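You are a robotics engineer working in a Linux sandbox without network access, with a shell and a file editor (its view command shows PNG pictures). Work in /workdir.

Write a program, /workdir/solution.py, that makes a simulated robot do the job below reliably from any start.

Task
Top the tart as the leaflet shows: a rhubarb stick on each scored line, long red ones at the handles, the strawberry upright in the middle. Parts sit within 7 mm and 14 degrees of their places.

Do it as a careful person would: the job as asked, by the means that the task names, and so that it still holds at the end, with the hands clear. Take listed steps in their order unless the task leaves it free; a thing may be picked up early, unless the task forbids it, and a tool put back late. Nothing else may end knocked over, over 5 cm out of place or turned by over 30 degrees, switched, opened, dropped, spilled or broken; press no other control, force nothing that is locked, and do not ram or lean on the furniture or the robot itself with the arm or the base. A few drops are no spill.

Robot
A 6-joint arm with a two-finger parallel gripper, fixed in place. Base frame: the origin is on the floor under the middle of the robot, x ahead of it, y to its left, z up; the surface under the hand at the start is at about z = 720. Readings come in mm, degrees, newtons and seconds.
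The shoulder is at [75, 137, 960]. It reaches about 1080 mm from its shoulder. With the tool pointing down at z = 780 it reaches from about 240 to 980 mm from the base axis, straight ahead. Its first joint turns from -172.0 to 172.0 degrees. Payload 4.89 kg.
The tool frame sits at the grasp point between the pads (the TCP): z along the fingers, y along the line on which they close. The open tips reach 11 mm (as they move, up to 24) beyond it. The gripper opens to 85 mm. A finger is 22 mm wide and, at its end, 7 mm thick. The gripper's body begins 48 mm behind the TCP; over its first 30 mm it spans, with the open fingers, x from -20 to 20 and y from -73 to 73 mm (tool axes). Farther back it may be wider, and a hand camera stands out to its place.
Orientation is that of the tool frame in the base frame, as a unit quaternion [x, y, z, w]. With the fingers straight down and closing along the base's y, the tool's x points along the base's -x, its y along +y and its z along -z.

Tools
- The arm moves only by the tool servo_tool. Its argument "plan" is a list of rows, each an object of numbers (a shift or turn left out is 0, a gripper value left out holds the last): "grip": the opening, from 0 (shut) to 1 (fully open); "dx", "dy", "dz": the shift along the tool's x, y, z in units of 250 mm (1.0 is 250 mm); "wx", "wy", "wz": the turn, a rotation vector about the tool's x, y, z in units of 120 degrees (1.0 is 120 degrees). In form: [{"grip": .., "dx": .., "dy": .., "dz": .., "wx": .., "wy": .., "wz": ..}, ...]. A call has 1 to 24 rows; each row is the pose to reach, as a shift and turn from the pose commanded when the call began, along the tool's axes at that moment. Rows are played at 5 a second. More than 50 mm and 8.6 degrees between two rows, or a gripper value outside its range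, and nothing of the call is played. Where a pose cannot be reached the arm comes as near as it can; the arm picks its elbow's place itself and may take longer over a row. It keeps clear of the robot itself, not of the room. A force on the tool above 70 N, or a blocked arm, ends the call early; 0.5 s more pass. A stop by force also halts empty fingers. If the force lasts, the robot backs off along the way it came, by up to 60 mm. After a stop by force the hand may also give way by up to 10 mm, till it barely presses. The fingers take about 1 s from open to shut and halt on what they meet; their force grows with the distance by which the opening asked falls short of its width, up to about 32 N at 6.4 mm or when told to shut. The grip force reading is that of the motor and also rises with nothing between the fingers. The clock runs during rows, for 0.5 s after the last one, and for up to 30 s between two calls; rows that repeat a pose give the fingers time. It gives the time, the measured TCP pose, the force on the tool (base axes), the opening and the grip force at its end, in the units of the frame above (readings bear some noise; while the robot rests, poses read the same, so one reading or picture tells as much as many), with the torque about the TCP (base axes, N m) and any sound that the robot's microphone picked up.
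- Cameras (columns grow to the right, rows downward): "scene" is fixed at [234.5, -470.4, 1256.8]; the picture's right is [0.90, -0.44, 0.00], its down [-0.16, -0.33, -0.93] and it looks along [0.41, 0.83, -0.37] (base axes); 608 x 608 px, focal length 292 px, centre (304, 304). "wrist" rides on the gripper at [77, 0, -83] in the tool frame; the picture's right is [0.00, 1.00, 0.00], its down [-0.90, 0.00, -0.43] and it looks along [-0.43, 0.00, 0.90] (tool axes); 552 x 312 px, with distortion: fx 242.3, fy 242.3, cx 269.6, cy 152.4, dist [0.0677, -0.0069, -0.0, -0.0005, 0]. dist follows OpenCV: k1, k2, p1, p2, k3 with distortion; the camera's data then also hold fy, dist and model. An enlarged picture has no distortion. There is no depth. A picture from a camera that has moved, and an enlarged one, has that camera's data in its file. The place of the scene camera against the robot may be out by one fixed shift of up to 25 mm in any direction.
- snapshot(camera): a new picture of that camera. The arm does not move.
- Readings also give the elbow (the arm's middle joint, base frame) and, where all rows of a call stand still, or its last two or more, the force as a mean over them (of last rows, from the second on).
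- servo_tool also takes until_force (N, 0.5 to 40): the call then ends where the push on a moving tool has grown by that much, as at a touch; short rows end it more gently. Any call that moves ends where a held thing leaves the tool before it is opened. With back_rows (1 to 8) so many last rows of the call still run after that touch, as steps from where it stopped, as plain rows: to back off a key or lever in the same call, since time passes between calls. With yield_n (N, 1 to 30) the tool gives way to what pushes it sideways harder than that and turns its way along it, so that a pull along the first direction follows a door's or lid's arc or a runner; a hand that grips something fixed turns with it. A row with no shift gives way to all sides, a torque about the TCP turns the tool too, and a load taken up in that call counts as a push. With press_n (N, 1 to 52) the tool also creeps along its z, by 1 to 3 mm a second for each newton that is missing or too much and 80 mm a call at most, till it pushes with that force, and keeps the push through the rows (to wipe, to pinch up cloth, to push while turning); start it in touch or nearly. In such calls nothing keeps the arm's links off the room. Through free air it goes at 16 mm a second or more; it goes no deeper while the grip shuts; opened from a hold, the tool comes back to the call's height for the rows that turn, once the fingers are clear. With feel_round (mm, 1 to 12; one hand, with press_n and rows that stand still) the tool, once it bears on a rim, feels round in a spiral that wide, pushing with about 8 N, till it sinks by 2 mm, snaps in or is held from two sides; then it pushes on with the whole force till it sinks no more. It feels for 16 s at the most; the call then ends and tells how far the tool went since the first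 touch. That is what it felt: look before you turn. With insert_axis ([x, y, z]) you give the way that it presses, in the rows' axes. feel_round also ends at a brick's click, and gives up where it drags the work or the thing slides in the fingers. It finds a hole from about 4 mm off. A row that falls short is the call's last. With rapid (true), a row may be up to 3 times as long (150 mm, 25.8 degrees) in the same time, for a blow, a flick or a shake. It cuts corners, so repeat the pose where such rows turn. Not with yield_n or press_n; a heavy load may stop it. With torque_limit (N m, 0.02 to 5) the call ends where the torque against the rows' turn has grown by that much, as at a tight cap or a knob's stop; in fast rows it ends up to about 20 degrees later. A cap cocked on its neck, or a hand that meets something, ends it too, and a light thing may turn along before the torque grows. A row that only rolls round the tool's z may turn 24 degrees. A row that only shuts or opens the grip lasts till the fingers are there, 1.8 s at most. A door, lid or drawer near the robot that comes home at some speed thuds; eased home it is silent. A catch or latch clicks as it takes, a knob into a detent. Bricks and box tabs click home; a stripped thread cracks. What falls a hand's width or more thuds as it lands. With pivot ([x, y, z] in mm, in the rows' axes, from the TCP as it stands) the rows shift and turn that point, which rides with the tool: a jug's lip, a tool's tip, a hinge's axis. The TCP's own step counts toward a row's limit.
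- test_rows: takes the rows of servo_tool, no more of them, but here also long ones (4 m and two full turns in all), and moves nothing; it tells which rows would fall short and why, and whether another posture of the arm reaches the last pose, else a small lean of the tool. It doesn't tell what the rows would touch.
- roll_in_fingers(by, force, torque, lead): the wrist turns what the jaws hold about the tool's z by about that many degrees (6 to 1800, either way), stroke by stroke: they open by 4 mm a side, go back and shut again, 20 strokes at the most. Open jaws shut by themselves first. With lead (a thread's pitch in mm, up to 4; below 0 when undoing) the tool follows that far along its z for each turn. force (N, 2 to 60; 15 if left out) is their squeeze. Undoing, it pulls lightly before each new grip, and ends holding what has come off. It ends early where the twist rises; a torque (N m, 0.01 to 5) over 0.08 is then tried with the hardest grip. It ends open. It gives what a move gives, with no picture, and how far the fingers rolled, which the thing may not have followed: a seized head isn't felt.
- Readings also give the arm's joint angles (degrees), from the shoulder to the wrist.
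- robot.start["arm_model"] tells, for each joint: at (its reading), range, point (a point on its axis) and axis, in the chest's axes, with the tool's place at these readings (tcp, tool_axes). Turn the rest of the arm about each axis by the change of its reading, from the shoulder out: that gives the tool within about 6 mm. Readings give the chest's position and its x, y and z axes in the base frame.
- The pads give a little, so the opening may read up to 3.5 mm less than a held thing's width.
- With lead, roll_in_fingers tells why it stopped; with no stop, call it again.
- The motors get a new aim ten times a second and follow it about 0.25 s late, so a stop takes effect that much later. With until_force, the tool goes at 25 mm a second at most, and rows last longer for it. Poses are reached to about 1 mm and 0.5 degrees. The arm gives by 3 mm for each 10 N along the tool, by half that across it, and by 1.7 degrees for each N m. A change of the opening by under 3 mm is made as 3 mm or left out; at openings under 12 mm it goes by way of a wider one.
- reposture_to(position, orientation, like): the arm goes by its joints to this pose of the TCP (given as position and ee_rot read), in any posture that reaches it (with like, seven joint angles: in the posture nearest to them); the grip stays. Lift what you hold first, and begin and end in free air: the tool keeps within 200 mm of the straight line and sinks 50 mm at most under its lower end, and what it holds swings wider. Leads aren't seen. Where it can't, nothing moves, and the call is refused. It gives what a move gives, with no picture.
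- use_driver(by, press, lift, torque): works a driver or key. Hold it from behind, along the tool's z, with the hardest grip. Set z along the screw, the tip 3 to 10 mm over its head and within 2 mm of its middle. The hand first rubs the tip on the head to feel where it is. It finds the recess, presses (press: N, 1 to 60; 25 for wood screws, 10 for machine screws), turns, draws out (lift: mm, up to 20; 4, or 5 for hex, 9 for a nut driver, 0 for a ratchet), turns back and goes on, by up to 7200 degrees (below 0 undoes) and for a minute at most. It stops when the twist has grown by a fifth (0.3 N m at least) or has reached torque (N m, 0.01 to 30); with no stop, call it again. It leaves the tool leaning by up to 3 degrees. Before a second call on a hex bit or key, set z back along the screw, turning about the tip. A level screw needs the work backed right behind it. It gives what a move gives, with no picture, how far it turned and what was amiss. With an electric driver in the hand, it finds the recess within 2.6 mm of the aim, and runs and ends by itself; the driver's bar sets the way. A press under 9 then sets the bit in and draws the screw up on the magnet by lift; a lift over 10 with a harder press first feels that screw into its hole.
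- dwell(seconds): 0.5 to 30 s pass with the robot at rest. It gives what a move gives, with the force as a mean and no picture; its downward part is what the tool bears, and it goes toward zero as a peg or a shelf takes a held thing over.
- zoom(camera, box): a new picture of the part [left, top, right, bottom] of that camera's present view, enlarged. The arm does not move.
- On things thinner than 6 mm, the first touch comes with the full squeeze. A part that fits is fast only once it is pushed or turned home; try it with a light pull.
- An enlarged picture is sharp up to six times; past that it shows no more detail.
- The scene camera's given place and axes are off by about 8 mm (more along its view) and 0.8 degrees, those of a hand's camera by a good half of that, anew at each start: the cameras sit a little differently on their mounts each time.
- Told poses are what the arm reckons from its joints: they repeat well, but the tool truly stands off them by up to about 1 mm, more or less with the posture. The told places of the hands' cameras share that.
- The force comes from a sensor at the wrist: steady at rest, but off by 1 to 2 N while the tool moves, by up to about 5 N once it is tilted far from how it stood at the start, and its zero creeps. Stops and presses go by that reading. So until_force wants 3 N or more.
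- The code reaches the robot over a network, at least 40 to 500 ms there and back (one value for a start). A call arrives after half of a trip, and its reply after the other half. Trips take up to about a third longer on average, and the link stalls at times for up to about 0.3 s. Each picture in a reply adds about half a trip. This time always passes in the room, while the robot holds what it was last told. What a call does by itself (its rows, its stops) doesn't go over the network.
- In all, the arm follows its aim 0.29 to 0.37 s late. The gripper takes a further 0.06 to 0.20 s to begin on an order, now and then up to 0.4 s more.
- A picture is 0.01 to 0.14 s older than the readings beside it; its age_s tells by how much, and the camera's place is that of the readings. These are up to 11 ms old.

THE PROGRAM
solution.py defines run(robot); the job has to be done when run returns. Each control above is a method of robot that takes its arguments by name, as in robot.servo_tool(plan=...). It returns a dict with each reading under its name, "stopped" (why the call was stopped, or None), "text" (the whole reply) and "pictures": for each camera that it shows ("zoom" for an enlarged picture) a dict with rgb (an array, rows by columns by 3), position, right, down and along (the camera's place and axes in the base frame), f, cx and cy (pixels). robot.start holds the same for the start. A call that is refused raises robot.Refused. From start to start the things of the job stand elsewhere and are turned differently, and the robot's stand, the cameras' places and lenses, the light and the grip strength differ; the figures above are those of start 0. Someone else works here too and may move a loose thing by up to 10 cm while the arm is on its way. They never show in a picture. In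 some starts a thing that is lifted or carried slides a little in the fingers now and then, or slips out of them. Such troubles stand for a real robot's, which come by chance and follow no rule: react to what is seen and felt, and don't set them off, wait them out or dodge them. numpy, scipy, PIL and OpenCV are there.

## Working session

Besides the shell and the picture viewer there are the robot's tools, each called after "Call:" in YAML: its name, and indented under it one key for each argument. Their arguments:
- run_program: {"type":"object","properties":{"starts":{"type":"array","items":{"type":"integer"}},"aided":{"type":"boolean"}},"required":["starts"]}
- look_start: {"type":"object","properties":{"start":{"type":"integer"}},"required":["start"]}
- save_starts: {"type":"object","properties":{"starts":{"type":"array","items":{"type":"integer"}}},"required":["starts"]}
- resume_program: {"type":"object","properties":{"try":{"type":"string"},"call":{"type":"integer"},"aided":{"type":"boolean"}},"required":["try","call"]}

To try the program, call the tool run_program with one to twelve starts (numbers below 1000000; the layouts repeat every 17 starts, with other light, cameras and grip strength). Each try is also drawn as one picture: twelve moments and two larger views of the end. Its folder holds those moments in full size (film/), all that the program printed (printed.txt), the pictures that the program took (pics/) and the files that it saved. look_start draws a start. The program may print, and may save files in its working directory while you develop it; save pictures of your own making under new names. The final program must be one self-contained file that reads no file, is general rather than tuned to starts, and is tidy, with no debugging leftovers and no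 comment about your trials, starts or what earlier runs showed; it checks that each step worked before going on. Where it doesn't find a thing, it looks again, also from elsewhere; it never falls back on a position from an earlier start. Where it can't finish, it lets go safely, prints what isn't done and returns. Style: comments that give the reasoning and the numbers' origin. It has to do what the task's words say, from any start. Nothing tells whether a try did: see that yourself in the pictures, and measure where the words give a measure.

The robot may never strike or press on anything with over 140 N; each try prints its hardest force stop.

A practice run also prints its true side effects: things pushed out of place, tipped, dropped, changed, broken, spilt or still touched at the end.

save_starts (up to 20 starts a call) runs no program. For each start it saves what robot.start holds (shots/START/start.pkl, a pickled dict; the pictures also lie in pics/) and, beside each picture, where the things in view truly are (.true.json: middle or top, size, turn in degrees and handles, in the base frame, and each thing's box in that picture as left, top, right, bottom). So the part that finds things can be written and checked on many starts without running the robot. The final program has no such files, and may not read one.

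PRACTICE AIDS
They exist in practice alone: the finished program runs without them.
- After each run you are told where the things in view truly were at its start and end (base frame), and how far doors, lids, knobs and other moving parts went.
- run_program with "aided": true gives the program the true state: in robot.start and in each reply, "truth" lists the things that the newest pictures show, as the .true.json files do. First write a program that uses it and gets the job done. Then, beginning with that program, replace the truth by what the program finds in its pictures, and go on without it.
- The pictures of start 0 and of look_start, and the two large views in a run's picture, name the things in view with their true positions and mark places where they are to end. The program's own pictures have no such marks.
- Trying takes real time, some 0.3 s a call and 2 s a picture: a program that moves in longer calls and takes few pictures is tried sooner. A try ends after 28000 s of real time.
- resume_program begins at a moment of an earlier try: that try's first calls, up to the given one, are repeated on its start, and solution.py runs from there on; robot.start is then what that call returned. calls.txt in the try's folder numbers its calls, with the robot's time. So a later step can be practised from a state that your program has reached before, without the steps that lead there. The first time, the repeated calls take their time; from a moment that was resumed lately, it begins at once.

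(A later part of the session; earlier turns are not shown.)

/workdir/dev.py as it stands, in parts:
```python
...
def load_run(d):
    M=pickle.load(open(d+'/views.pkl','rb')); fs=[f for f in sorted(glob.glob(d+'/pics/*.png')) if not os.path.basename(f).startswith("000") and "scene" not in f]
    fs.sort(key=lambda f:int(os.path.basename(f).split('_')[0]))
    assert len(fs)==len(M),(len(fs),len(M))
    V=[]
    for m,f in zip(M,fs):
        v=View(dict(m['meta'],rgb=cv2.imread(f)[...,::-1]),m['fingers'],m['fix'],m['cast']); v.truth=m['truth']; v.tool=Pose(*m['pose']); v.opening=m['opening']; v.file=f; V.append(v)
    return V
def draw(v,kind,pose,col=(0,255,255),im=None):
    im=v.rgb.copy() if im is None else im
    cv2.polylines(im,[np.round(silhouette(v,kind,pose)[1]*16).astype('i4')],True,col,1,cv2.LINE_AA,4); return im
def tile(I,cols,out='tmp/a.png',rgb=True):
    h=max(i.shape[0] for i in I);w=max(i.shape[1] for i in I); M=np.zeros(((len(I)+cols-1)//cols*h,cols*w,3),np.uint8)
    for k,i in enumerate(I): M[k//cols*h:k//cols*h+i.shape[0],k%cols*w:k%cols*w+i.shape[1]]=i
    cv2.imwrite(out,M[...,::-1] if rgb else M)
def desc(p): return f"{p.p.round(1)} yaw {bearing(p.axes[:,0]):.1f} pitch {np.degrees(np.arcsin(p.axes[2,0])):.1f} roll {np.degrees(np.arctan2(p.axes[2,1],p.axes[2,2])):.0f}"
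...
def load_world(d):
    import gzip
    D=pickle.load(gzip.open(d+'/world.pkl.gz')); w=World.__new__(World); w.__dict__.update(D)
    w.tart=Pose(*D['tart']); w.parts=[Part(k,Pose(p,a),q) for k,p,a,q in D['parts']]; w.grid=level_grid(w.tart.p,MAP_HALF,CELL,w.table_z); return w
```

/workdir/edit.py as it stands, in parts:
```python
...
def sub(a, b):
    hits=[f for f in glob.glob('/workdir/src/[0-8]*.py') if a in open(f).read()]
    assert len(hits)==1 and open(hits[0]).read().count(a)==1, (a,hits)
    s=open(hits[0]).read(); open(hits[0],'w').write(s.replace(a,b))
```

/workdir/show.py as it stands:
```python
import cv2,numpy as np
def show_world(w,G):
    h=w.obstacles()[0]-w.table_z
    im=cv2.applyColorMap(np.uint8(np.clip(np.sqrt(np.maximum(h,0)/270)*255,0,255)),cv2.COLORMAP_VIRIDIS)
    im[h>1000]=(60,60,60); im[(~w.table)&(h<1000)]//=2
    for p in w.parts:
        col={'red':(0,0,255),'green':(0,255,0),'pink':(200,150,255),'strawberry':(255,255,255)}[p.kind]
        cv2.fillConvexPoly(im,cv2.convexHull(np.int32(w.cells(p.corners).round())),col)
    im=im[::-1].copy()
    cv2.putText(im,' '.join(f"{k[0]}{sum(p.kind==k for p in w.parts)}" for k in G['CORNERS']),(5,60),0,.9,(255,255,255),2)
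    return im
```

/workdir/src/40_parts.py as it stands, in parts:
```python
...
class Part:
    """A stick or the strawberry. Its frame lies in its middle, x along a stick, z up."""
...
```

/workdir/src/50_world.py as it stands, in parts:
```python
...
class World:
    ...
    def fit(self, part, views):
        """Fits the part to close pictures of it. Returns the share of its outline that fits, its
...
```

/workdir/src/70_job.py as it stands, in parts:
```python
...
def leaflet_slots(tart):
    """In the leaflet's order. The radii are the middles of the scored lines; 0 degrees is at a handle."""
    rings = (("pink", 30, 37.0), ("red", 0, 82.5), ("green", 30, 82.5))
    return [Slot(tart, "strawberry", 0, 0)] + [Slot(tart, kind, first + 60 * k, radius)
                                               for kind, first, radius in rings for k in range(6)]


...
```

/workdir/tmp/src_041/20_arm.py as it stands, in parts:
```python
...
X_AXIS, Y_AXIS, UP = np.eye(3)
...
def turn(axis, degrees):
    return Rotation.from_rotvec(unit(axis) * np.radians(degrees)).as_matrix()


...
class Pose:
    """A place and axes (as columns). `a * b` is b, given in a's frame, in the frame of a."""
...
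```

```bash
cd /workdir && F() { grep -vE "tart \(|  check .* 0\.[5-9][0-9]? off \[[0-2]\.[0-9]? +[0-5]\.[0-9]?\]" | cut -c1-165; }; grep -n "TEST DROP" runs/043_start31/log.txt | cut -c1-80; n=$(grep -n -m1 "no plan" runs/043_start31/log.txt | cut -d: -f1); sed -n "$((n-70)),$((n+60))p" runs/043_start31/log.txt | F | head -70
```

```text
77:[403s c151 v48]   TEST DROP at [347.  581.6 808.1]
112:[516s c195 v63]   TEST DROP at [561.5 295.9 806.7]
172:[745s c278 v90]   TEST DROP at [448.6 295.6 790.4]
197:[797s c298 v99]   TEST DROP at [450.3 288.9 805.6]
260:[1052s c386 v125]   TEST DROP at [270.7 593.4 794. ]
276:[1137s c413 v133]   TEST DROP at [402.3 522.4 845.8]
1024:[3618s c949 v426]   TEST DROP at [239.6 433.5 818.5]
[1085s c394 v128]   fit green 1 0.96 [262.5 594.3 736.5] y-25 p0 r0 | TRUE d[-0.5 -1.3 -0.5] dyaw 0 tilt 0 cert 15.8 cover [0.96]
[1090s c396 v129]   fit green 2 0.84 [262.2 594.1 736.5] y-25 p0 r0 | TRUE d[-0.2 -1.1 -0.5] dyaw 0 tilt 0 cert 34.2 cover [0.96, 0.88]
[1090s c396 v129]   plan final 0.6 w 19 31 lean 0 in hand [-0.   0.  20.6] goal [483.  539.7 750.5] y45 p0 r0
[1098s c398 v129]   gripped 18.0 14.7 width 18.6 [-0.7, -1.1, -1.4] off [0.5 0.5 0. ]
[1104s c401 v130]   in hand 0.75 [0.8 0.1 0. ] [ 0.   0.1 -0. ] | TRUE d[1.1 1.2 1.2] dyaw 1 tilt 1
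[1110s c402 v130]   touch [-0.  -0.3  0.4]
[1114s c405 v131] slot green 330 try 1 part green [ 72.3 575.7 728.5] 0.89
[1119s c407 v132]   fit green 1 0.97 [ 76.5 571.3 736.5] y-129 p-0 r0 | TRUE d[-0.5 -1.3 -0.5] dyaw 0 tilt 0 cert 2.7 cover [0.97]
[1124s c409 v133]   fit green 2 0.91 [ 76.4 571.2 736.5] y-129 p-0 r0 | TRUE d[-0.4 -1.2 -0.5] dyaw -0 tilt 0 cert 16.3 cover [0.97, 0.91]
[1124s c409 v133]   plan final 0.5 w 19 31 lean 0 in hand [ 0.  -0.  20.6] goal [403.3 561.4 750.5] y-75 p0 r0
[1132s c411 v133]   gripped 18.4 13.4 width 18.6 [-1.9, -0.9, -1.3] off [-0.3 -0.8  0.3]
[1137s c413 v133]   TEST DROP at [402.3 522.4 845.8]
[1141s c415 v133]   travel stopped [402.  522.3 845.6] [-0.9, -1.1, -1.2]
[1141s c415 v133]   lost at [402.  522.3 845.6] 6.8
[1141s c415 v133] inspect
[1145s c419 v136]   check strawberry 0 0.88 off [1.2 0. ] 
[1145s c420 v137]   check green 90 0.76 off [0.2 0. ] | TRUE d[ 0.1 -0.6 -0.5] dyaw 0 tilt 0
[1145s c420 v137]   check red 0 0.77 off [3. 1.] | TRUE d[-0.4 -1.6 -0.5] dyaw 0 tilt 0
[1145s c420 v137]   check pink 30 0.8 off [3.  2.4] | TRUE d[ 0.1 -0.4 -0.5] dyaw 1 tilt 0
[1145s c420 v137]   check green 30 0.72 off [1.7 0. ] | TRUE d[-0.3 -0.4 -0.5] dyaw 0 tilt 0
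[1154s c422 v138] slot green 330 try 2 part green [396.  523.8 750.5] 0.82
[1166s c424 v139]   fit green 1 0.54 [397.6 522.1 750.5] y92 p-0 r0 | TRUE d[-1.6 -0.1  0.5] dyaw 1 tilt 102 cert 0.8 cover [0.94]
[1177s c426 v140]   fit green 2 0.71 [397.  522.3 751.5] y-88 p-0 r-102 | TRUE d[-1.  -0.3 -0.5] dyaw 1 tilt 102 cert 5.6 cover [0.93, 0.89]
[1187s c428 v141]   fit green 3 0.67 [397.  522.5 751.5] y-88 p-0 r-102 | TRUE d[-1.  -0.5 -0.5] dyaw 1 tilt 102 cert 12.4 cover [0.93, 0.9, 0.92]
[1194s c430 v142]   fit green 4 0.71 [396.9 522.5 751.5] y-88 p-0 r-102 | TRUE d[-0.9 -0.5 -0.5] dyaw 1 tilt 102 cert 14.1 cover [0.93, 0.9, 0.91, 0.96]
[1194s c430 v142]   plan stage 20.8 w 53 65 lean 16 in hand [-4.   0.  22.3] goal [388.4 287.6 729.5] y-90 p0 r-102
[1207s c433 v142]   stopped: stopped in row 2: the held thing left the tool; the commanded pose is now the measured one [397.4, 528.5, 777.0]
[1207s c433 v142]   gripped 44.3 0.1 width 50.0 [-1.4, 0.7, 0.3] off [0.7 1.3 3.3]
[1211s c435 v142] inspect
[1214s c438 v144]   check green 270 0.76 off [0.6 0. ] | TRUE d[-1.4 -0.1 -0.5] dyaw 0 tilt 0
[1214s c439 v145]   check strawberry 0 0.85 off [1.2 0. ] 
[1214s c440 v146]   check pink 210 0.66 off [1.3 0. ] | TRUE d[-0.4 -0.3 -0.5] dyaw 0 tilt 0
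[1214s c440 v146]   check red 0 0.8 off [3.2 1.6] | TRUE d[-1.1 -1.5 -0.5] dyaw -0 tilt 0
[1214s c440 v146]   check pink 30 0.78 off [7.2 1.2] | TRUE d[ 0.2 -0.3 -0.5] dyaw 0 tilt 0
[1222s c442 v147] slot pink 30 try 2 part pink [387.7 484.2 750.5] 0.83
[1232s c444 v148]   fit pink 1 0.82 [387.5 484.8 750.5] y-15 p-0 r0 | TRUE d[-0.5 -0.8 -0.5] dyaw -1 tilt 0 cert 10.0 cover [0.93]
[1242s c446 v149]   fit pink 2 0.58 [387.4 484.7 750.5] y-16 p0 r0 | TRUE d[-0.4 -0.7 -0.5] dyaw -0 tilt 0 cert 28.6 cover [0.93, 0.79]
[1251s c448 v150]   fit pink 3 0.69 [387.4 484.7 750.5] y-16 p0 r0 | TRUE d[-0.4 -0.7 -0.5] dyaw -0 tilt 0 cert 40.4 cover [0.93, 0.8, 0.99]
[1264s c451 v151]   fit pink 4 0.65 [387.4 484.6 750.5] y-16 p0 r0 | TRUE d[-0.4 -0.6 -0.5] dyaw -0 tilt 0 cert 50.1 cover [0.93, 0.79, 0.98, 0.81]
[1264s c451 v151]   no plan
[1264s c451 v151] inspect
[1273s c455 v154]   check strawberry 0 0.85 off [1.4 0. ] 
[1273s c456 v155]   check green 30 0.73 off [1.3 0. ] | TRUE d[-0.8 -0.4 -0.5] dyaw 0 tilt 0
[1281s c458 v156] slot pink 30 try 3 part green [395.5 519.4 750.5] 0.79
[1292s c460 v157]   fit green 1 0.57 [396.3 518.  750.5] y-90 p0 r-0 | TRUE d[-0.3 -1.   0.5] dyaw -0 tilt 102 cert 2.6 cover [0.95]
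[1302s c462 v158]   fit green 2 0.7 [396.2 518.1 751.5] y-90 p-0 r-102 | TRUE d[-0.2 -1.1 -0.5] dyaw 0 tilt 102 cert 5.6 cover [0.94, 0.9]
[1310s c464 v159]   fit green 3 0.66 [396.  518.1 751.5] y-90 p-0 r-102 | TRUE d[ 0.  -1.1 -0.5] dyaw 0 tilt 102 cert 12.7 cover [0.94, 0.89, 0.93]
[1320s c466 v160]   fit green 4 0.67 [396.1 518.2 751.5] y-90 p0 r-102 | TRUE d[-0.1 -1.2 -0.5] dyaw 0 tilt 102 cert 16.0 cover [0.94, 0.9, 0.92, 0.86]
[1320s c466 v160]   no plan
[1320s c466 v160] inspect
[1327s c470 v163]   check strawberry 0 0.85 off [1.1 0. ] 
[1327s c471 v164]   check red 0 0.8 off [3.5 2. ] | TRUE d[-0.8 -1.5 -0.5] dyaw 0 tilt 0
[1327s c471 v164]   check green 30 0.72 off [1.9 0. ] | TRUE d[-0.1 -0.4 -0.5] dyaw 0 tilt 0
[1335s c473 v165] slot pink 30 try 4 part pink [387.  484.  750.5] 0.84
[1347s c475 v166]   fit pink 1 0.49 [386.2 483.9 750.5] y-18 p0 r-0 | TRUE d[ 0.8  0.1 -0.5] dyaw 2 tilt 0 cert 15.1 cover [0.8]
[1356s c477 v167]   fit pink 2 0.52 [387.4 484.7 750.5] y-16 p0 r0 | TRUE d[-0.4 -0.7 -0.5] dyaw 0 tilt 0 cert 30.0 cover [0.78, 0.93]
[1364s c479 v168]   fit pink 3 0.52 [387.1 484.7 750.5] y-16 p0 r0 | TRUE d[-0.1 -0.7 -0.5] dyaw -0 tilt 0 cert 38.8 cover [0.79, 0.92, 0.81]
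[1378s c482 v169]   fit pink 4 0.61 [387.3 484.7 750.5] y-16 p-0 r0 | TRUE d[-0.3 -0.7 -0.5] dyaw -0 tilt 0 cert 48.0 cover [0.78, 0.92, 0.81, 0.99]
[1378s c482 v169]   no plan
[1378s c482 v169] inspect
```

```bash
cd /workdir && F() { grep -vE "tart \(|  check .* 0\.[5-9][0-9]? off \[[0-2]\.[0-9]? +[0-5]\.[0-9]?\]" | cut -c1-165; }; grep -n "TEST DROP" runs/043_start30/log.txt | cut -c1-80; n=$(grep -n -m1 "no plan" runs/043_start30/log.txt | cut -d: -f1); sed -n "$((n-50)),$((n+90))p" runs/043_start30/log.txt | F | head -80
```

```text
61:[295s c131 v41]   TEST DROP at [428.3 555.8 810.6]
117:[504s c219 v69]   TEST DROP at [354.6 676.8 814. ]
157:[624s c273 v85]   TEST DROP at [394.2 518.9 805.9]
185:[686s c305 v97]   TEST DROP at [451.7 427.7 807.8]
230:[824s c364 v115]   TEST DROP at [490.9 598.7 844.6]
386:[1328s c516 v197]   TEST DROP at [392.6 583.6 822.5]
440:[1472s c573 v220]   TEST DROP at [263.6 575.2 770.4]
[718s c319 v104]   fit red 2 0.88 [451.  424.9 728.5] y-63 p-0 r-0 | TRUE d[ 0.   0.1 -0.5] dyaw 1 tilt 0 cert 14.4 cover [0.96, 0.9]
[718s c319 v104]   plan final 0.1 w 19 31 lean 0 in hand [-0.   0.  18.4] goal [438.6 507.7 750.5] y-105 p0 r0
[724s c321 v104]   gripped 18.0 19.9 width 18.6 [-0.1, -0.4, 0.1] off [-1.6  0.1  0.2]
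[728s c324 v105]   in hand 0.27 [ 0.7 -0.   0. ] [-0. -0. -0.] | TRUE d[0.9 0.9 0.3] dyaw -0 tilt 0
[733s c325 v105]   touch [ 0.1  0.6 -0. ]
[736s c328 v106] slot red 180 try 1 part red [656.9 405.5 736.5] 0.84
[740s c330 v107]   fit red 1 0.56 [656.7 405.8 736.5] y-166 p-0 r0 | TRUE d[-0.7  0.2 -0.5] dyaw 0 tilt 0 cert 15.1 cover [0.84]
[744s c331 v107]   cramped 9
[747s c333 v108]   fit red 2 0.71 [656.4 406.3 736.5] y-167 p-0 r-0 | TRUE d[-0.4 -0.3 -0.5] dyaw 1 tilt 0 cert 24.2 cover [0.84, 0.87]
[747s c333 v108]   plan final 2.0 w 19 31 lean 0 in hand [-8.   0.  18.4] goal [518.4 528.9 750.5] y135 p0 r0
[754s c335 v108]   gripped 18.0 18.7 width 18.6 [0.1, -0.2, 0.2] off [0.3 0.2 0.6]
[755s c336 v108]   cramped 41
[768s c340 v109]   in hand 0.51 [ 1.1  0.  -0. ] [ 0.  -0.1 -0. ] | TRUE d[-0.8 -0.3  0.4] dyaw 0 tilt 0
[772s c341 v109]   touch [ 0.7 -1.   0.7]
[776s c344 v110] slot red 240 try 1 part red [591.2 258.4 736.5] 0.89
[780s c346 v111]   fit red 1 0.88 [591.5 258.3 736.5] y53 p-0 r-0 | TRUE d[-1.5 -0.3 -0.5] dyaw 0 tilt 0 cert 10.6 cover [0.94]
[785s c348 v112]   fit red 2 0.93 [591.3 258.4 736.5] y53 p-0 r-0 | TRUE d[-1.3 -0.4 -0.5] dyaw 0 tilt 0 cert 15.5 cover [0.94, 0.98]
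[785s c348 v112]   plan stage 9.6 w 50 62 lean 10 in hand [-4.   0.  17.9] goal [264.2 571.3 728.5] y60 p0 r0
[792s c350 v112]   gripped 48.8 14.7 width 50.0 [-0.2, -0.4, 2.4] off [ 0.4 -0.1  1.2]
[798s c353 v113]   in hand 0.4 [-1.4 -0.1  0.2] [-0.  0. -0.] | TRUE d[0.5 0.1 1.4] dyaw 0 tilt 0
[803s c354 v113]   touch [ 0.4 -0.6  1.2]
[806s c356 v113] slot red 240 try 2 part red [264.2 571.3 728.5] 0.8
[811s c358 v114]   fit red 1 0.93 [263.5 572.5 728.5] y60 p0 r0 | TRUE d[-0.5 -0.5 -0.5] dyaw -0 tilt 0 cert 11.7 cover [0.95]
[814s c360 v115]   fit red 2 0.81 [263.7 572.2 728.5] y60 p0 r0 | TRUE d[-0.7 -0.2 -0.5] dyaw -0 tilt 0 cert 23.6 cover [0.96, 0.89]
[814s c360 v115]   plan final 0.1 w 19 31 lean 0 in hand [ 0.   0.  18.4] goal [539.9 608.5 750.5] y15 p0 r0
[820s c362 v115]   gripped 18.0 18.4 width 18.6 [-0.4, 0.0, 0.3] off [-0.5  0.5  0.5]
[824s c364 v115]   TEST DROP at [490.9 598.7 844.6]
[827s c366 v115]   travel stopped [490.2 598.4 844.4] [0.1, 0.1, 0.1]
[827s c366 v115]   lost at [490.2 598.4 844.4] 6.5
[827s c366 v115] inspect
[829s c369 v117]   check red 180 0.75 off [1.7 0. ] | TRUE d[-0.8 -0.8 -0.5] dyaw 0 tilt 0
[829s c370 v118]   check red 60 0.82 off [0.4 0. ] | TRUE d[-0.3  0.2 -0.5] dyaw 0 tilt 0
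[829s c370 v118]   check strawberry 0 0.86 off [4.2 0. ] 
[836s c373 v120] slot strawberry 0 try 2 part strawberry [456.8 587.  757.2] 0.84
[846s c375 v121]   fit strawberry 1 0.9 [456.5 587.2 757. ] y-1 p-0 r0 | TRUE d[-0.5 -0.2 -1. ] dyaw -77 tilt 0 cert inf cover [0.92]
[857s c377 v122]   fit strawberry 2 0.74 [456.4 586.8 757. ] y-3 p-0 r0 | TRUE d[-0.4  0.2 -1. ] dyaw -75 tilt 0 cert inf cover [0.91, 0.94]
[864s c379 v123]   fit strawberry 3 0.73 [456.4 586.6 757. ] y-4 p0 r-0 | TRUE d[-0.4  0.4 -1. ] dyaw -74 tilt 0 cert inf cover [0.91, 0.94, 0.93]
[872s c381 v124]   fit strawberry 4 0.7 [456.5 586.6 757. ] y-4 p0 r-0 | TRUE d[-0.5  0.4 -1. ] dyaw -74 tilt 0 cert inf cover [0.91, 0.94, 0.93, 0.94]
[872s c381 v124]   no plan
[872s c381 v124] inspect
[886s c388 v129] slot strawberry 0 try 3 part red [501.3 599.4 750.5] 0.69
[897s c390 v130]   fit red 1 0.38 [503.4 595.4 750.5] y29 p0 r-0 | TRUE d[-3.4  4.6  8.5] dyaw -7 tilt 21 cert 6.7 cover [0.84]
[903s c392 v131]   fit red 2 0.21 [486.8 603.3 767.6] y147 p64 r140 | TRUE d[13.2 -3.3 -8.6] dyaw 55 tilt 21 cert 3.9 cover [0.95, 0.61]
[903s c392 v131] inspect
[906s c396 v134]   check pink 330 0.68 off [0.8 1. ] | TRUE d[-0.3 -0.6 -0.5] dyaw 1 tilt 0
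[912s c399 v136] slot strawberry 0 try 4 part red [500.5 599.3 750.5] 0.69
[926s c401 v137]   fit red 1 0.38 [503.3 595.2 750.5] y30 p-0 r-0 | TRUE d[-3.3  4.8  8.5] dyaw -8 tilt 21 cert 8.0 cover [0.84]
[933s c403 v138]   fit red 2 0.07 [485.5 596.6 779.8] y141 p50 r-100 | TRUE ? cert 1.6 cover [0.84, 0.63]
[933s c403 v138] inspect
[936s c406 v140]   check red 180 0.77 off [1.7 0. ] | TRUE d[-0.9 -1.1 -0.5] dyaw 0 tilt 0
[943s c410 v143] slot strawberry 0 try 5 part strawberry [456.7 586.2 757.2] 0.85
[957s c412 v144]   fit strawberry 1 0.9 [456.4 587.2 757. ] y1 p-0 r0 | TRUE d[-0.4 -0.2 -1. ] dyaw -79 tilt 0 cert inf cover [0.92]
[969s c414 v145]   fit strawberry 2 0.75 [456.4 586.9 757. ] y-1 p-0 r0 | TRUE d[-0.4  0.1 -1. ] dyaw -77 tilt 0 cert inf cover [0.92, 0.94]
[976s c416 v146]   fit strawberry 3 0.76 [456.4 586.9 757. ] y-2 p-0 r0 | TRUE d[-0.4  0.1 -1. ] dyaw -76 tilt 0 cert inf cover [0.91, 0.94, 0.91]
[982s c418 v147]   fit strawberry 4 0.72 [456.5 586.8 757. ] y-2 p-0 r0 | TRUE d[-0.5  0.2 -1. ] dyaw -76 tilt 0 cert inf cover [0.91, 0.94, 0.91, 0.94]
[982s c418 v147]   no plan
[982s c418 v147] inspect
[989s c422 v150]   check red 120 0.71 off [0.3 0. ] | TRUE d[-0.8 -0.9 -0.5] dyaw 0 tilt 0
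[996s c425 v152] search strawberry
[1069s c439 v159] slot strawberry 0 try 7 part strawberry [456.7 586.9 757.2] 0.82
[1084s c441 v160]   fit strawberry 1 0.88 [456.3 587.3 757. ] y-0 p-0 r0 | TRUE d[-0.3 -0.3 -1. ] dyaw -78 tilt 0 cert inf cover [0.91]
[1091s c443 v161]   fit strawberry 2 0.76 [456.3 587.  757. ] y-0 p0 r0 | TRUE d[-0.3  0.  -1. ] dyaw -78 tilt 0 cert inf cover [0.91, 0.94]
[1096s c445 v162]   fit strawberry 3 0.73 [456.3 586.8 757. ] y2 p0 r-0 | TRUE d[-0.3  0.2 -1. ] dyaw -80 tilt 0 cert inf cover [0.91, 0.94, 0.93]
[1105s c447 v163]   fit strawberry 4 0.7 [456.3 586.9 757. ] y1 p-0 r-0 | TRUE d[-0.3  0.1 -1. ] dyaw -79 tilt 0 cert inf cover [0.91, 0.94, 0.92, 0.93]
[1105s c447 v163]   no plan
[1105s c447 v163] inspect
[1113s c450 v165]   check red 180 0.77 off [1.9 0. ] | TRUE d[-1.1 -1.  -0.5] dyaw 0 tilt 0
[1119s c454 v168] slot strawberry 0 try 8 part red [505.6 601.7 750.5] 0.67
[1130s c456 v169]   fit red 1 0.41 [503.6 595.3 750.5] y29 p-0 r-0 | TRUE d[-3.6  4.7  8.5] dyaw -7 tilt 21 cert 6.1 cover [0.84]
[1134s c458 v170]   fit red 2 0.54 [500.2 599.5 759.7] y22 p-20 r-3 | TRUE d[-0.2  0.5 -0.7] dyaw -0 tilt 21 cert 31.2 cover [0.85, 0.96]
[1139s c460 v171]   fit red 3 0.08 [487.7 597.3 779.3] y124 p56 r-167 | TRUE d[ 12.3   2.7 -20.3] dyaw 78 tilt 21 cert 0.2 cover [0.81, 0.52, 0.83]
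[1139s c460 v171] inspect
```

```bash
cd /workdir && for d in runs/0[2-4]*; do [ -f $d/log.txt ] || continue; n=$(grep -c "left the tool" $d/log.txt); t=$(grep -c "slot green 330" $d/log.txt); [ $n -gt 0 ] && echo "$d full=$t $(grep -B7 'left the tool' $d/log.txt | grep -E ' slot |left the tool' | sed -E 's/.*slot ([a-z]+ [0-9]+).*/\1/; s/.*(row [0-9]+).*one (.*)/\1 \2;/' | tr '\n' ' ' | cut -c1-200)"; done; echo; ls -d runs/0[2-4]* | while read d; do grep -l "slot green 330" $d/log.txt 2>/dev/null; done | wc -l; cat dev.py t27.py t7.py
```

```text
runs/020_start0 full=3 strawberry 0 row 2 [420.1, 317.2, 750.3]; 
runs/020_start1 full=2 strawberry 0 row 2 [384.4, 441.1, 749.7]; strawberry 0 row 2 [524.8, 527.5, 768.2]; row 2 [524.9, 527.4, 768.3]; row 2 [524.8, 527.4, 768.4]; strawberry 0 row 2 [522.4, 539.5, 772.3]; 
runs/020_start15 full=15 strawberry 0 row 3 [373.0, -347.4, 762.1]; green 30 row 7 [600.6, -371.8, 826.9]; 
runs/020_start2 full=1 strawberry 0 row 2 [388.3, 343.8, 750.0]; 
runs/025_start25 full=2 green 270 row 5 [323.7, 545.6, 802.9]; 
runs/029_start28 full=2 green 270 row 7 [243.1, 563.5, 791.3]; 
runs/030_start59 full=1 green 270 row 9 [508.0, 536.3, 837.4]; 
runs/030_start60 full=2 pink 270 row 5 [262.9, 684.9, 788.5]; 
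runs/030_start62 full=2 green 270 row 5 [182.8, 561.2, 806.6]; 
runs/030_start63 full=2 green 270 row 6 [407.8, 541.1, 792.0]; 
runs/034_start81 full=3 green 30 row 6 [354.3, 695.5, 794.9]; 
runs/040_start98 full=3 green 90 row 8 [401.4, 529.9, 813.1]; 
runs/041_start150 full=2 row 2 [153.9, 730.6, 758.4]; row 3 [153.8, 730.0, 772.5]; 
runs/041_start94 full=7 green 330 row 9 [406.2, 517.3, 832.1]; 
runs/042_start94 full=2 green 210 row 13 [501.4, 311.1, 803.7]; 
runs/043_start31 full=14 green 330 row 2 [397.4, 528.5, 777.0]; green 330 row 2 [397.0, 521.6, 775.9]; row 2 [397.4, 521.5, 776.5]; 

90
import glob,json,pickle,time,sys,os
for f in sorted(glob.glob('/workdir/src/[0-8]*.py')): exec(compile(open(f).read(),f,'exec'))
def load(f):
    j=json.load(open(f[:-4]+'.json')); j['rgb']=cv2.imread(f)[...,::-1]; return View(j)
np.set_printoptions(precision=2,suppress=True,linewidth=160)
from show import show_world
def load_run(d):
    M=pickle.load(open(d+'/views.pkl','rb')); fs=[f for f in sorted(glob.glob(d+'/pics/*.png')) if not os.path.basename(f).startswith("000") and "scene" not in f]
    fs.sort(key=lambda f:int(os.path.basename(f).split('_')[0]))
    assert len(fs)==len(M),(len(fs),len(M))
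    V=[]
    for m,f in zip(M,fs):
        v=View(dict(m['meta'],rgb=cv2.imread(f)[...,::-1]),m['fingers'],m['fix'],m['cast']); v.truth=m['truth']; v.tool=Pose(*m['pose']); v.opening=m['opening']; v.file=f; V.append(v)
    return V
def draw(v,kind,pose,col=(0,255,255),im=None):
    im=v.rgb.copy() if im is None else im
    cv2.polylines(im,[np.round(silhouette(v,kind,pose)[1]*16).astype('i4')],True,col,1,cv2.LINE_AA,4); return im
def tile(I,cols,out='tmp/a.png',rgb=True):
    h=max(i.shape[0] for i in I);w=max(i.shape[1] for i in I); M=np.zeros(((len(I)+cols-1)//cols*h,cols*w,3),np.uint8)
    for k,i in enumerate(I): M[k//cols*h:k//cols*h+i.shape[0],k%cols*w:k%cols*w+i.shape[1]]=i
    cv2.imwrite(out,M[...,::-1] if rgb else M)
def desc(p): return f"{p.p.round(1)} yaw {bearing(p.axes[:,0]):.1f} pitch {np.degrees(np.arcsin(p.axes[2,0])):.1f} roll {np.degrees(np.arctan2(p.axes[2,1],p.axes[2,2])):.0f}"
def kind_of(n): return next((k for k in CORNERS if k in n),None)
def things(t): return t['things'] if isinstance(t,dict) else (t or [])
def log(*a): print(*a)
_desc=lambda p: f"{p.p.round(1)} y{bearing(p.axes[:,0]):.0f} p{np.degrees(np.arcsin(np.clip(p.axes[2,0],-1,1))):.0f} r{np.degrees(np.arctan2(p.axes[2,1],p.axes[2,2])):.0f}"
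def _distinct(T):
    out = []
    for t in T:
        if all(angle_between(t[2].axes[:, 2], o[2].axes[:, 2]) > 12 for o in out): out.append(t)
    return out
def load_world(d):
    import gzip
    D=pickle.load(gzip.open(d+'/world.pkl.gz')); w=World.__new__(World); w.__dict__.update(D)
    w.tart=Pose(*D['tart']); w.parts=[Part(k,Pose(p,a),q) for k,p,a,q in D['parts']]; w.grid=level_grid(w.tart.p,MAP_HALF,CELL,w.table_z); return w
from dev import *
from t7 import arm_for
d='runs/041_start94'
V=load_run(d); w=load_world(d); arm=arm_for(9); slots=leaflet_slots(w.tart)
w.parts=[]
for s in slots:
    if not (s.kind=='green' and s.angle==330):
        p=Part(s.kind,s.pose); p.placed=True; w.parts.append(p)
p=Part('green',Pose([393.3,412.6,745.9],turn(UP,89)@turn(Y_AXIS,-47))); w.parts.append(p); print(desc(p.pose), w.tart.p)
if __name__=='__main__':
    im=show_world(w,globals()); c=w.cells(p.pose.p).astype(int); y=im.shape[0]-1-c[1]
    crop=im[y-130:y+70,c[0]-100:c[0]+100]
    tile([cv2.resize(crop,None,fx=2.76,fy=2.76,interpolation=cv2.INTER_NEAREST)[...,::-1]]+[V[k].rgb for k in (100,101,116,120,121,122,138)],3)
    P=Planner(arm,w,p); from collections import Counter
    G=list(grips(p,(0,*CANTS))); ok=[g for g in G if np.isfinite(P._cramp(g.tool,g.above,g.opening,g.width))]
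    print(len(G),len(ok))
    def dg(g): return f"lean {angle_between(g.tool.axes[:,2],-UP):.0f} leanaz {bearing(g.tool.axes[:,2]):.0f} yaw {arm.swing_and_roll(g.tool)[1]:.0f} w {g.width:.0f} o {g.opening:.0f} cost {g.cost:.1f} inhand {g.in_hand.p}"
    for g in sorted(ok,key=lambda g:g.cost)[:10]: print(dg(g))
    print(P.plan(slots[-1].pose), w.free_spots(p))
from dev import *
class R: pass
def arm_for(start):
    r=R(); r.start=pickle.load(open(f'shots/{start}/start.pkl','rb')); return Arm(r)
def rebuild(d):
    V=load_run(d); old=load_world(d); fix,cast=V[-1].fix,V[-1].cast
    S=[v for v in V if v.opening<5 and v.fix is None]
    arm=arm_for(int(d.split('start')[1]))
    return V,arm,World(old.tart,np.vstack([arm.shoulder+ring(200,0),arm.pose.p])).add([v.corrected(fix,cast) for v in S])
if __name__=='__main__':
    V,arm,w=rebuild(sys.argv[1]); cv2.imwrite('tmp/a.png',show_world(w,globals()))
```

```bash
cd /workdir && cat > t30.py <<'E'
from dev import *
from t7 import arm_for
def setup(d, have):
    V=load_run(d); w=load_world(d); slots=leaflet_slots(w.tart); w.parts=[]
    for s in slots:
        if have(s):
            p=Part(s.kind,s.pose); p.placed=True; w.parts.append(p)
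    return V,w,slots
if __name__=='__main__':
    V,w,slots=setup('runs/043_start30',lambda s:s.kind in('strawberry','pink') or s.kind=='red' and s.angle<240)
    I=[]
    for ks,st in (((129,130),Pose([501.3,599.4,750.5],turn(UP,29))),((136,137),Pose([500.5,599.3,750.5],turn(UP,29))),((168,169,170),Pose([500.2,599.5,759.7],turn(UP,22)@turn(Y_AXIS,20)))):
        p=Part('red',st); w.parts.append(p); vs=[V[k] for k in ks]
        f0=fit_outline
        def spy(*a,**k):
            r=f0(*a,**k); print('   ',round(r[0],2),_desc2(r[1])); return r
        import dev; _desc2=dev._desc; dev.fit_outline=spy
        s,pose,c=w.fit(p,vs); dev.fit_outline=f0; print(ks,s,desc(pose),c); w.parts.remove(p)
        true=Pose([500.2,599.8,759.3],turn(UP,22)@turn(Y_AXIS,20))
        for v in vs[:2]: I.append(draw(v,'red',true,(0,255,0),draw(v,'red',pose)))
    tile(I,3)
E
python3 t30.py
```

```text
    0.21 [503.3 595.5 750.5] y30 p0 r-0
    0.11 [492.1 597.7 767.5] y35 p-90 r59
    0.17 [491.7 599.1 767.5] y122 p-90 r2
    0.07 [494.7 602.5 767.5] y-163 p-90 r48
    0.1 [494.2 600.7 767.5] y90 p-90 r-177
    0.2 [490.9 597.8 768.5] y30 p-85 r-90
    0.26 [490.2 600.8 766.1] y146 p-52 r29
    0.21 [487.1 603.6 768.9] y-33 p-64 r-129
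    0.25 [489.6 601.  766.7] y152 p-50 r23
    0.12 [487.7 601.8 759.9] y-26 p-30 r-154
    0.09 [498.3 594.7 753.2] y129 p-85 r19
    0.19 [495.9 596.8 751.5] y126 p-28 r17
    0.14 [491.9 598.5 753.6] y-45 p-67 r-146
    0.15 [490.6 600.5 765.9] y148 p-46 r22
    0.18 [495.2 588.3 769.3] y-42 p-70 r-170
    0.15 [481.7 604.9 786.1] y11 p-86 r-112
    0.24 [482.9 603.3 778.7] y117 p-60 r-10
    0.22 [484.  605.9 775.8] y-32 p-64 r-125
    0.12 [482.9 602.5 781. ] y153 p-21 r12
    0.12 [487.5 597.4 782.4] y-41 p-59 r-130
(129, 130) 0.20401771937668245 [490.9 597.8 768.5] yaw 30.1 pitch -84.5 roll -90 inf
    0.21 [503.1 595.2 750.5] y30 p-0 r-0
    0.1 [491.3 599.3 767.5] y48 p-90 r53
    0.16 [491.2 598.9 767.5] y71 p-90 r-49
    0.07 [494.  601.9 767.5] y-46 p-90 r166
    0.12 [491.2 598.3 767.5] y-32 p-90 r37
    0.2 [490.3 597.1 768.9] y23 p-84 r-102
    0.22 [488.6 599.8 767.4] y137 p-52 r10
    0.14 [483.  607.8 758.7] y-39 p-53 r-156
    0.24 [488.6 600.  767.4] y146 p-51 r17
    0.12 [491.  601.8 764.2] y-13 p-35 r-147
    0.12 [497.8 594.2 752.4] y129 p-84 r16
    0.2 [495.2 596.6 752.2] y125 p-27 r14
    0.24 [493.1 598.6 754.9] y-33 p-63 r-138
    0.17 [490.2 600.1 765.9] y148 p-45 r21
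    0.23 [501.3 602.2 757.4] y-17 p-50 r-114
    0.15 [482.  604.5 786.3] y-14 p-86 r-141
    0.22 [481.7 602.8 782.1] y125 p-56 r-5
    0.33 [484.7 604.6 775. ] y-37 p-55 r-131
    0.15 [481.1 601.3 782.3] y144 p-20 r12
    0.12 [484.9 601.4 774.8] y-45 p-48 r-143
    0.14 [495.5 592.6 751.6] y137 p-0 r-102
    0.2 [485.3 596.4 779.7] y139 p49 r-102
(136, 137) 0.20210516485624944 [485.3 596.4 779.7] yaw 139.4 pitch 49.2 roll -102 3.262099829841622
    0.16 [503.2 595.1 750.5] y30 p-0 r-0
    0.11 [494.5 601.4 767.5] y110 p-90 r96
    0.12 [493.9 600.5 767.5] y116 p-90 r1
    0.09 [495.8 602.9 767.5] y-41 p-90 r165
    0.09 [495.9 600.6 767.5] y-64 p-90 r20
    0.15 [492.2 599.4 768.4] y166 p-88 r54
    0.14 [492.9 599.3 758.1] y161 p-71 r53
    0.19 [486.4 604.1 765.5] y-34 p-71 r-131
    0.14 [491.6 600.8 765.8] y146 p-45 r23
    0.1 [491.6 602.6 765.8] y-19 p-40 r-151
    0.11 [499.7 595.8 756.8] y-161 p-84 r95
    0.22 [498.7 601.4 749.4] y153 p-65 r44
    0.24 [493.6 596.8 756.2] y-46 p-64 r-175
    0.13 [495.3 601.4 760.2] y153 p-31 r27
    0.12 [504.1 597.7 766.9] y-21 p-65 r-130
    0.11 [485.8 603.9 777. ] y179 p-82 r73
    0.18 [484.9 603.4 769.8] y149 p-74 r17
    0.24 [486.1 603.9 773.4] y-40 p-56 r-127
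    0.14 [487.8 602.1 775. ] y140 p-38 r34
    0.08 [497.1 599.9 785.6] y-30 p-61 r-121
    0.15 [495.9 595.8 750.5] y139 p-0 r-177
    0.08 [487.3 597.5 779. ] y125 p54 r-168
(168, 169, 170) 0.0791968038851716 [487.3 597.5 779. ] yaw 124.7 pitch 54.2 roll -168 0.3226232650147196
```

View /workdir/tmp/a.png

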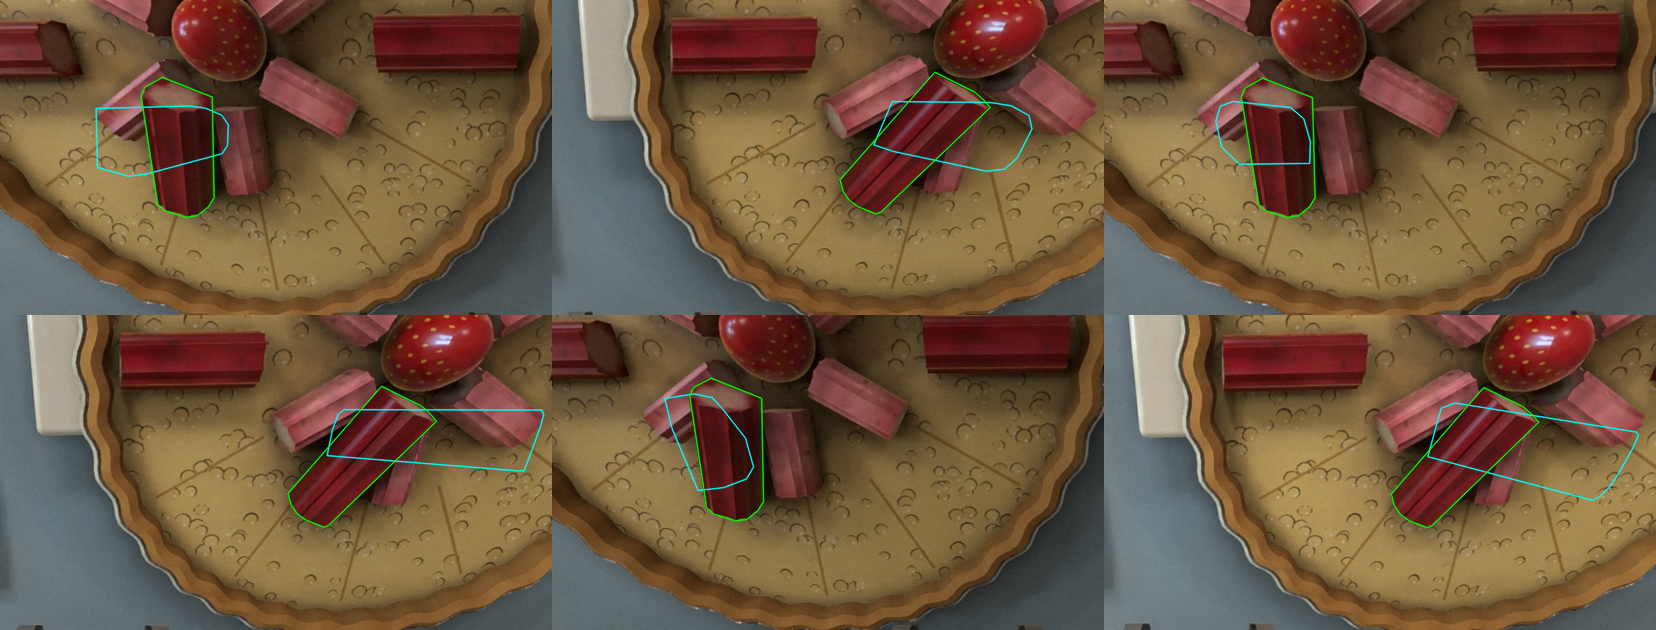

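```bash
cd /workdir && cp -r src tmp/src_043 && cat edit.py && cat > tmp/e5.py <<'E'
import sys; sys.path.insert(0,'/workdir')
from edit import sub
sub("""                nearest = max(fits, key=merit)[2]
""","""                nearest = max(fits, key=lambda fit: fit[0] + fit[1])[2]
""")
E
python3 tmp/e5.py && python3 t30.py | grep -v "^    "
```

```text
import glob
def sub(a, b):
    hits=[f for f in glob.glob('/workdir/src/[0-8]*.py') if a in open(f).read()]
    assert len(hits)==1 and open(hits[0]).read().count(a)==1, (a,hits)
    s=open(hits[0]).read(); open(hits[0],'w').write(s.replace(a,b))
(129, 130) 0.5004033336570706 [500.4 599.8 759.1] yaw 22.6 pitch -19.8 roll -3 30.759314463124298
(136, 137) 0.4968885560422514 [500.1 599.7 759.3] yaw 22.7 pitch -19.8 roll -2 31.321091315686807
(168, 169, 170) 0.5533177503907651 [500.4 599.6 759.5] yaw 22.4 pitch -20.0 roll -3 50.69378123377758
```

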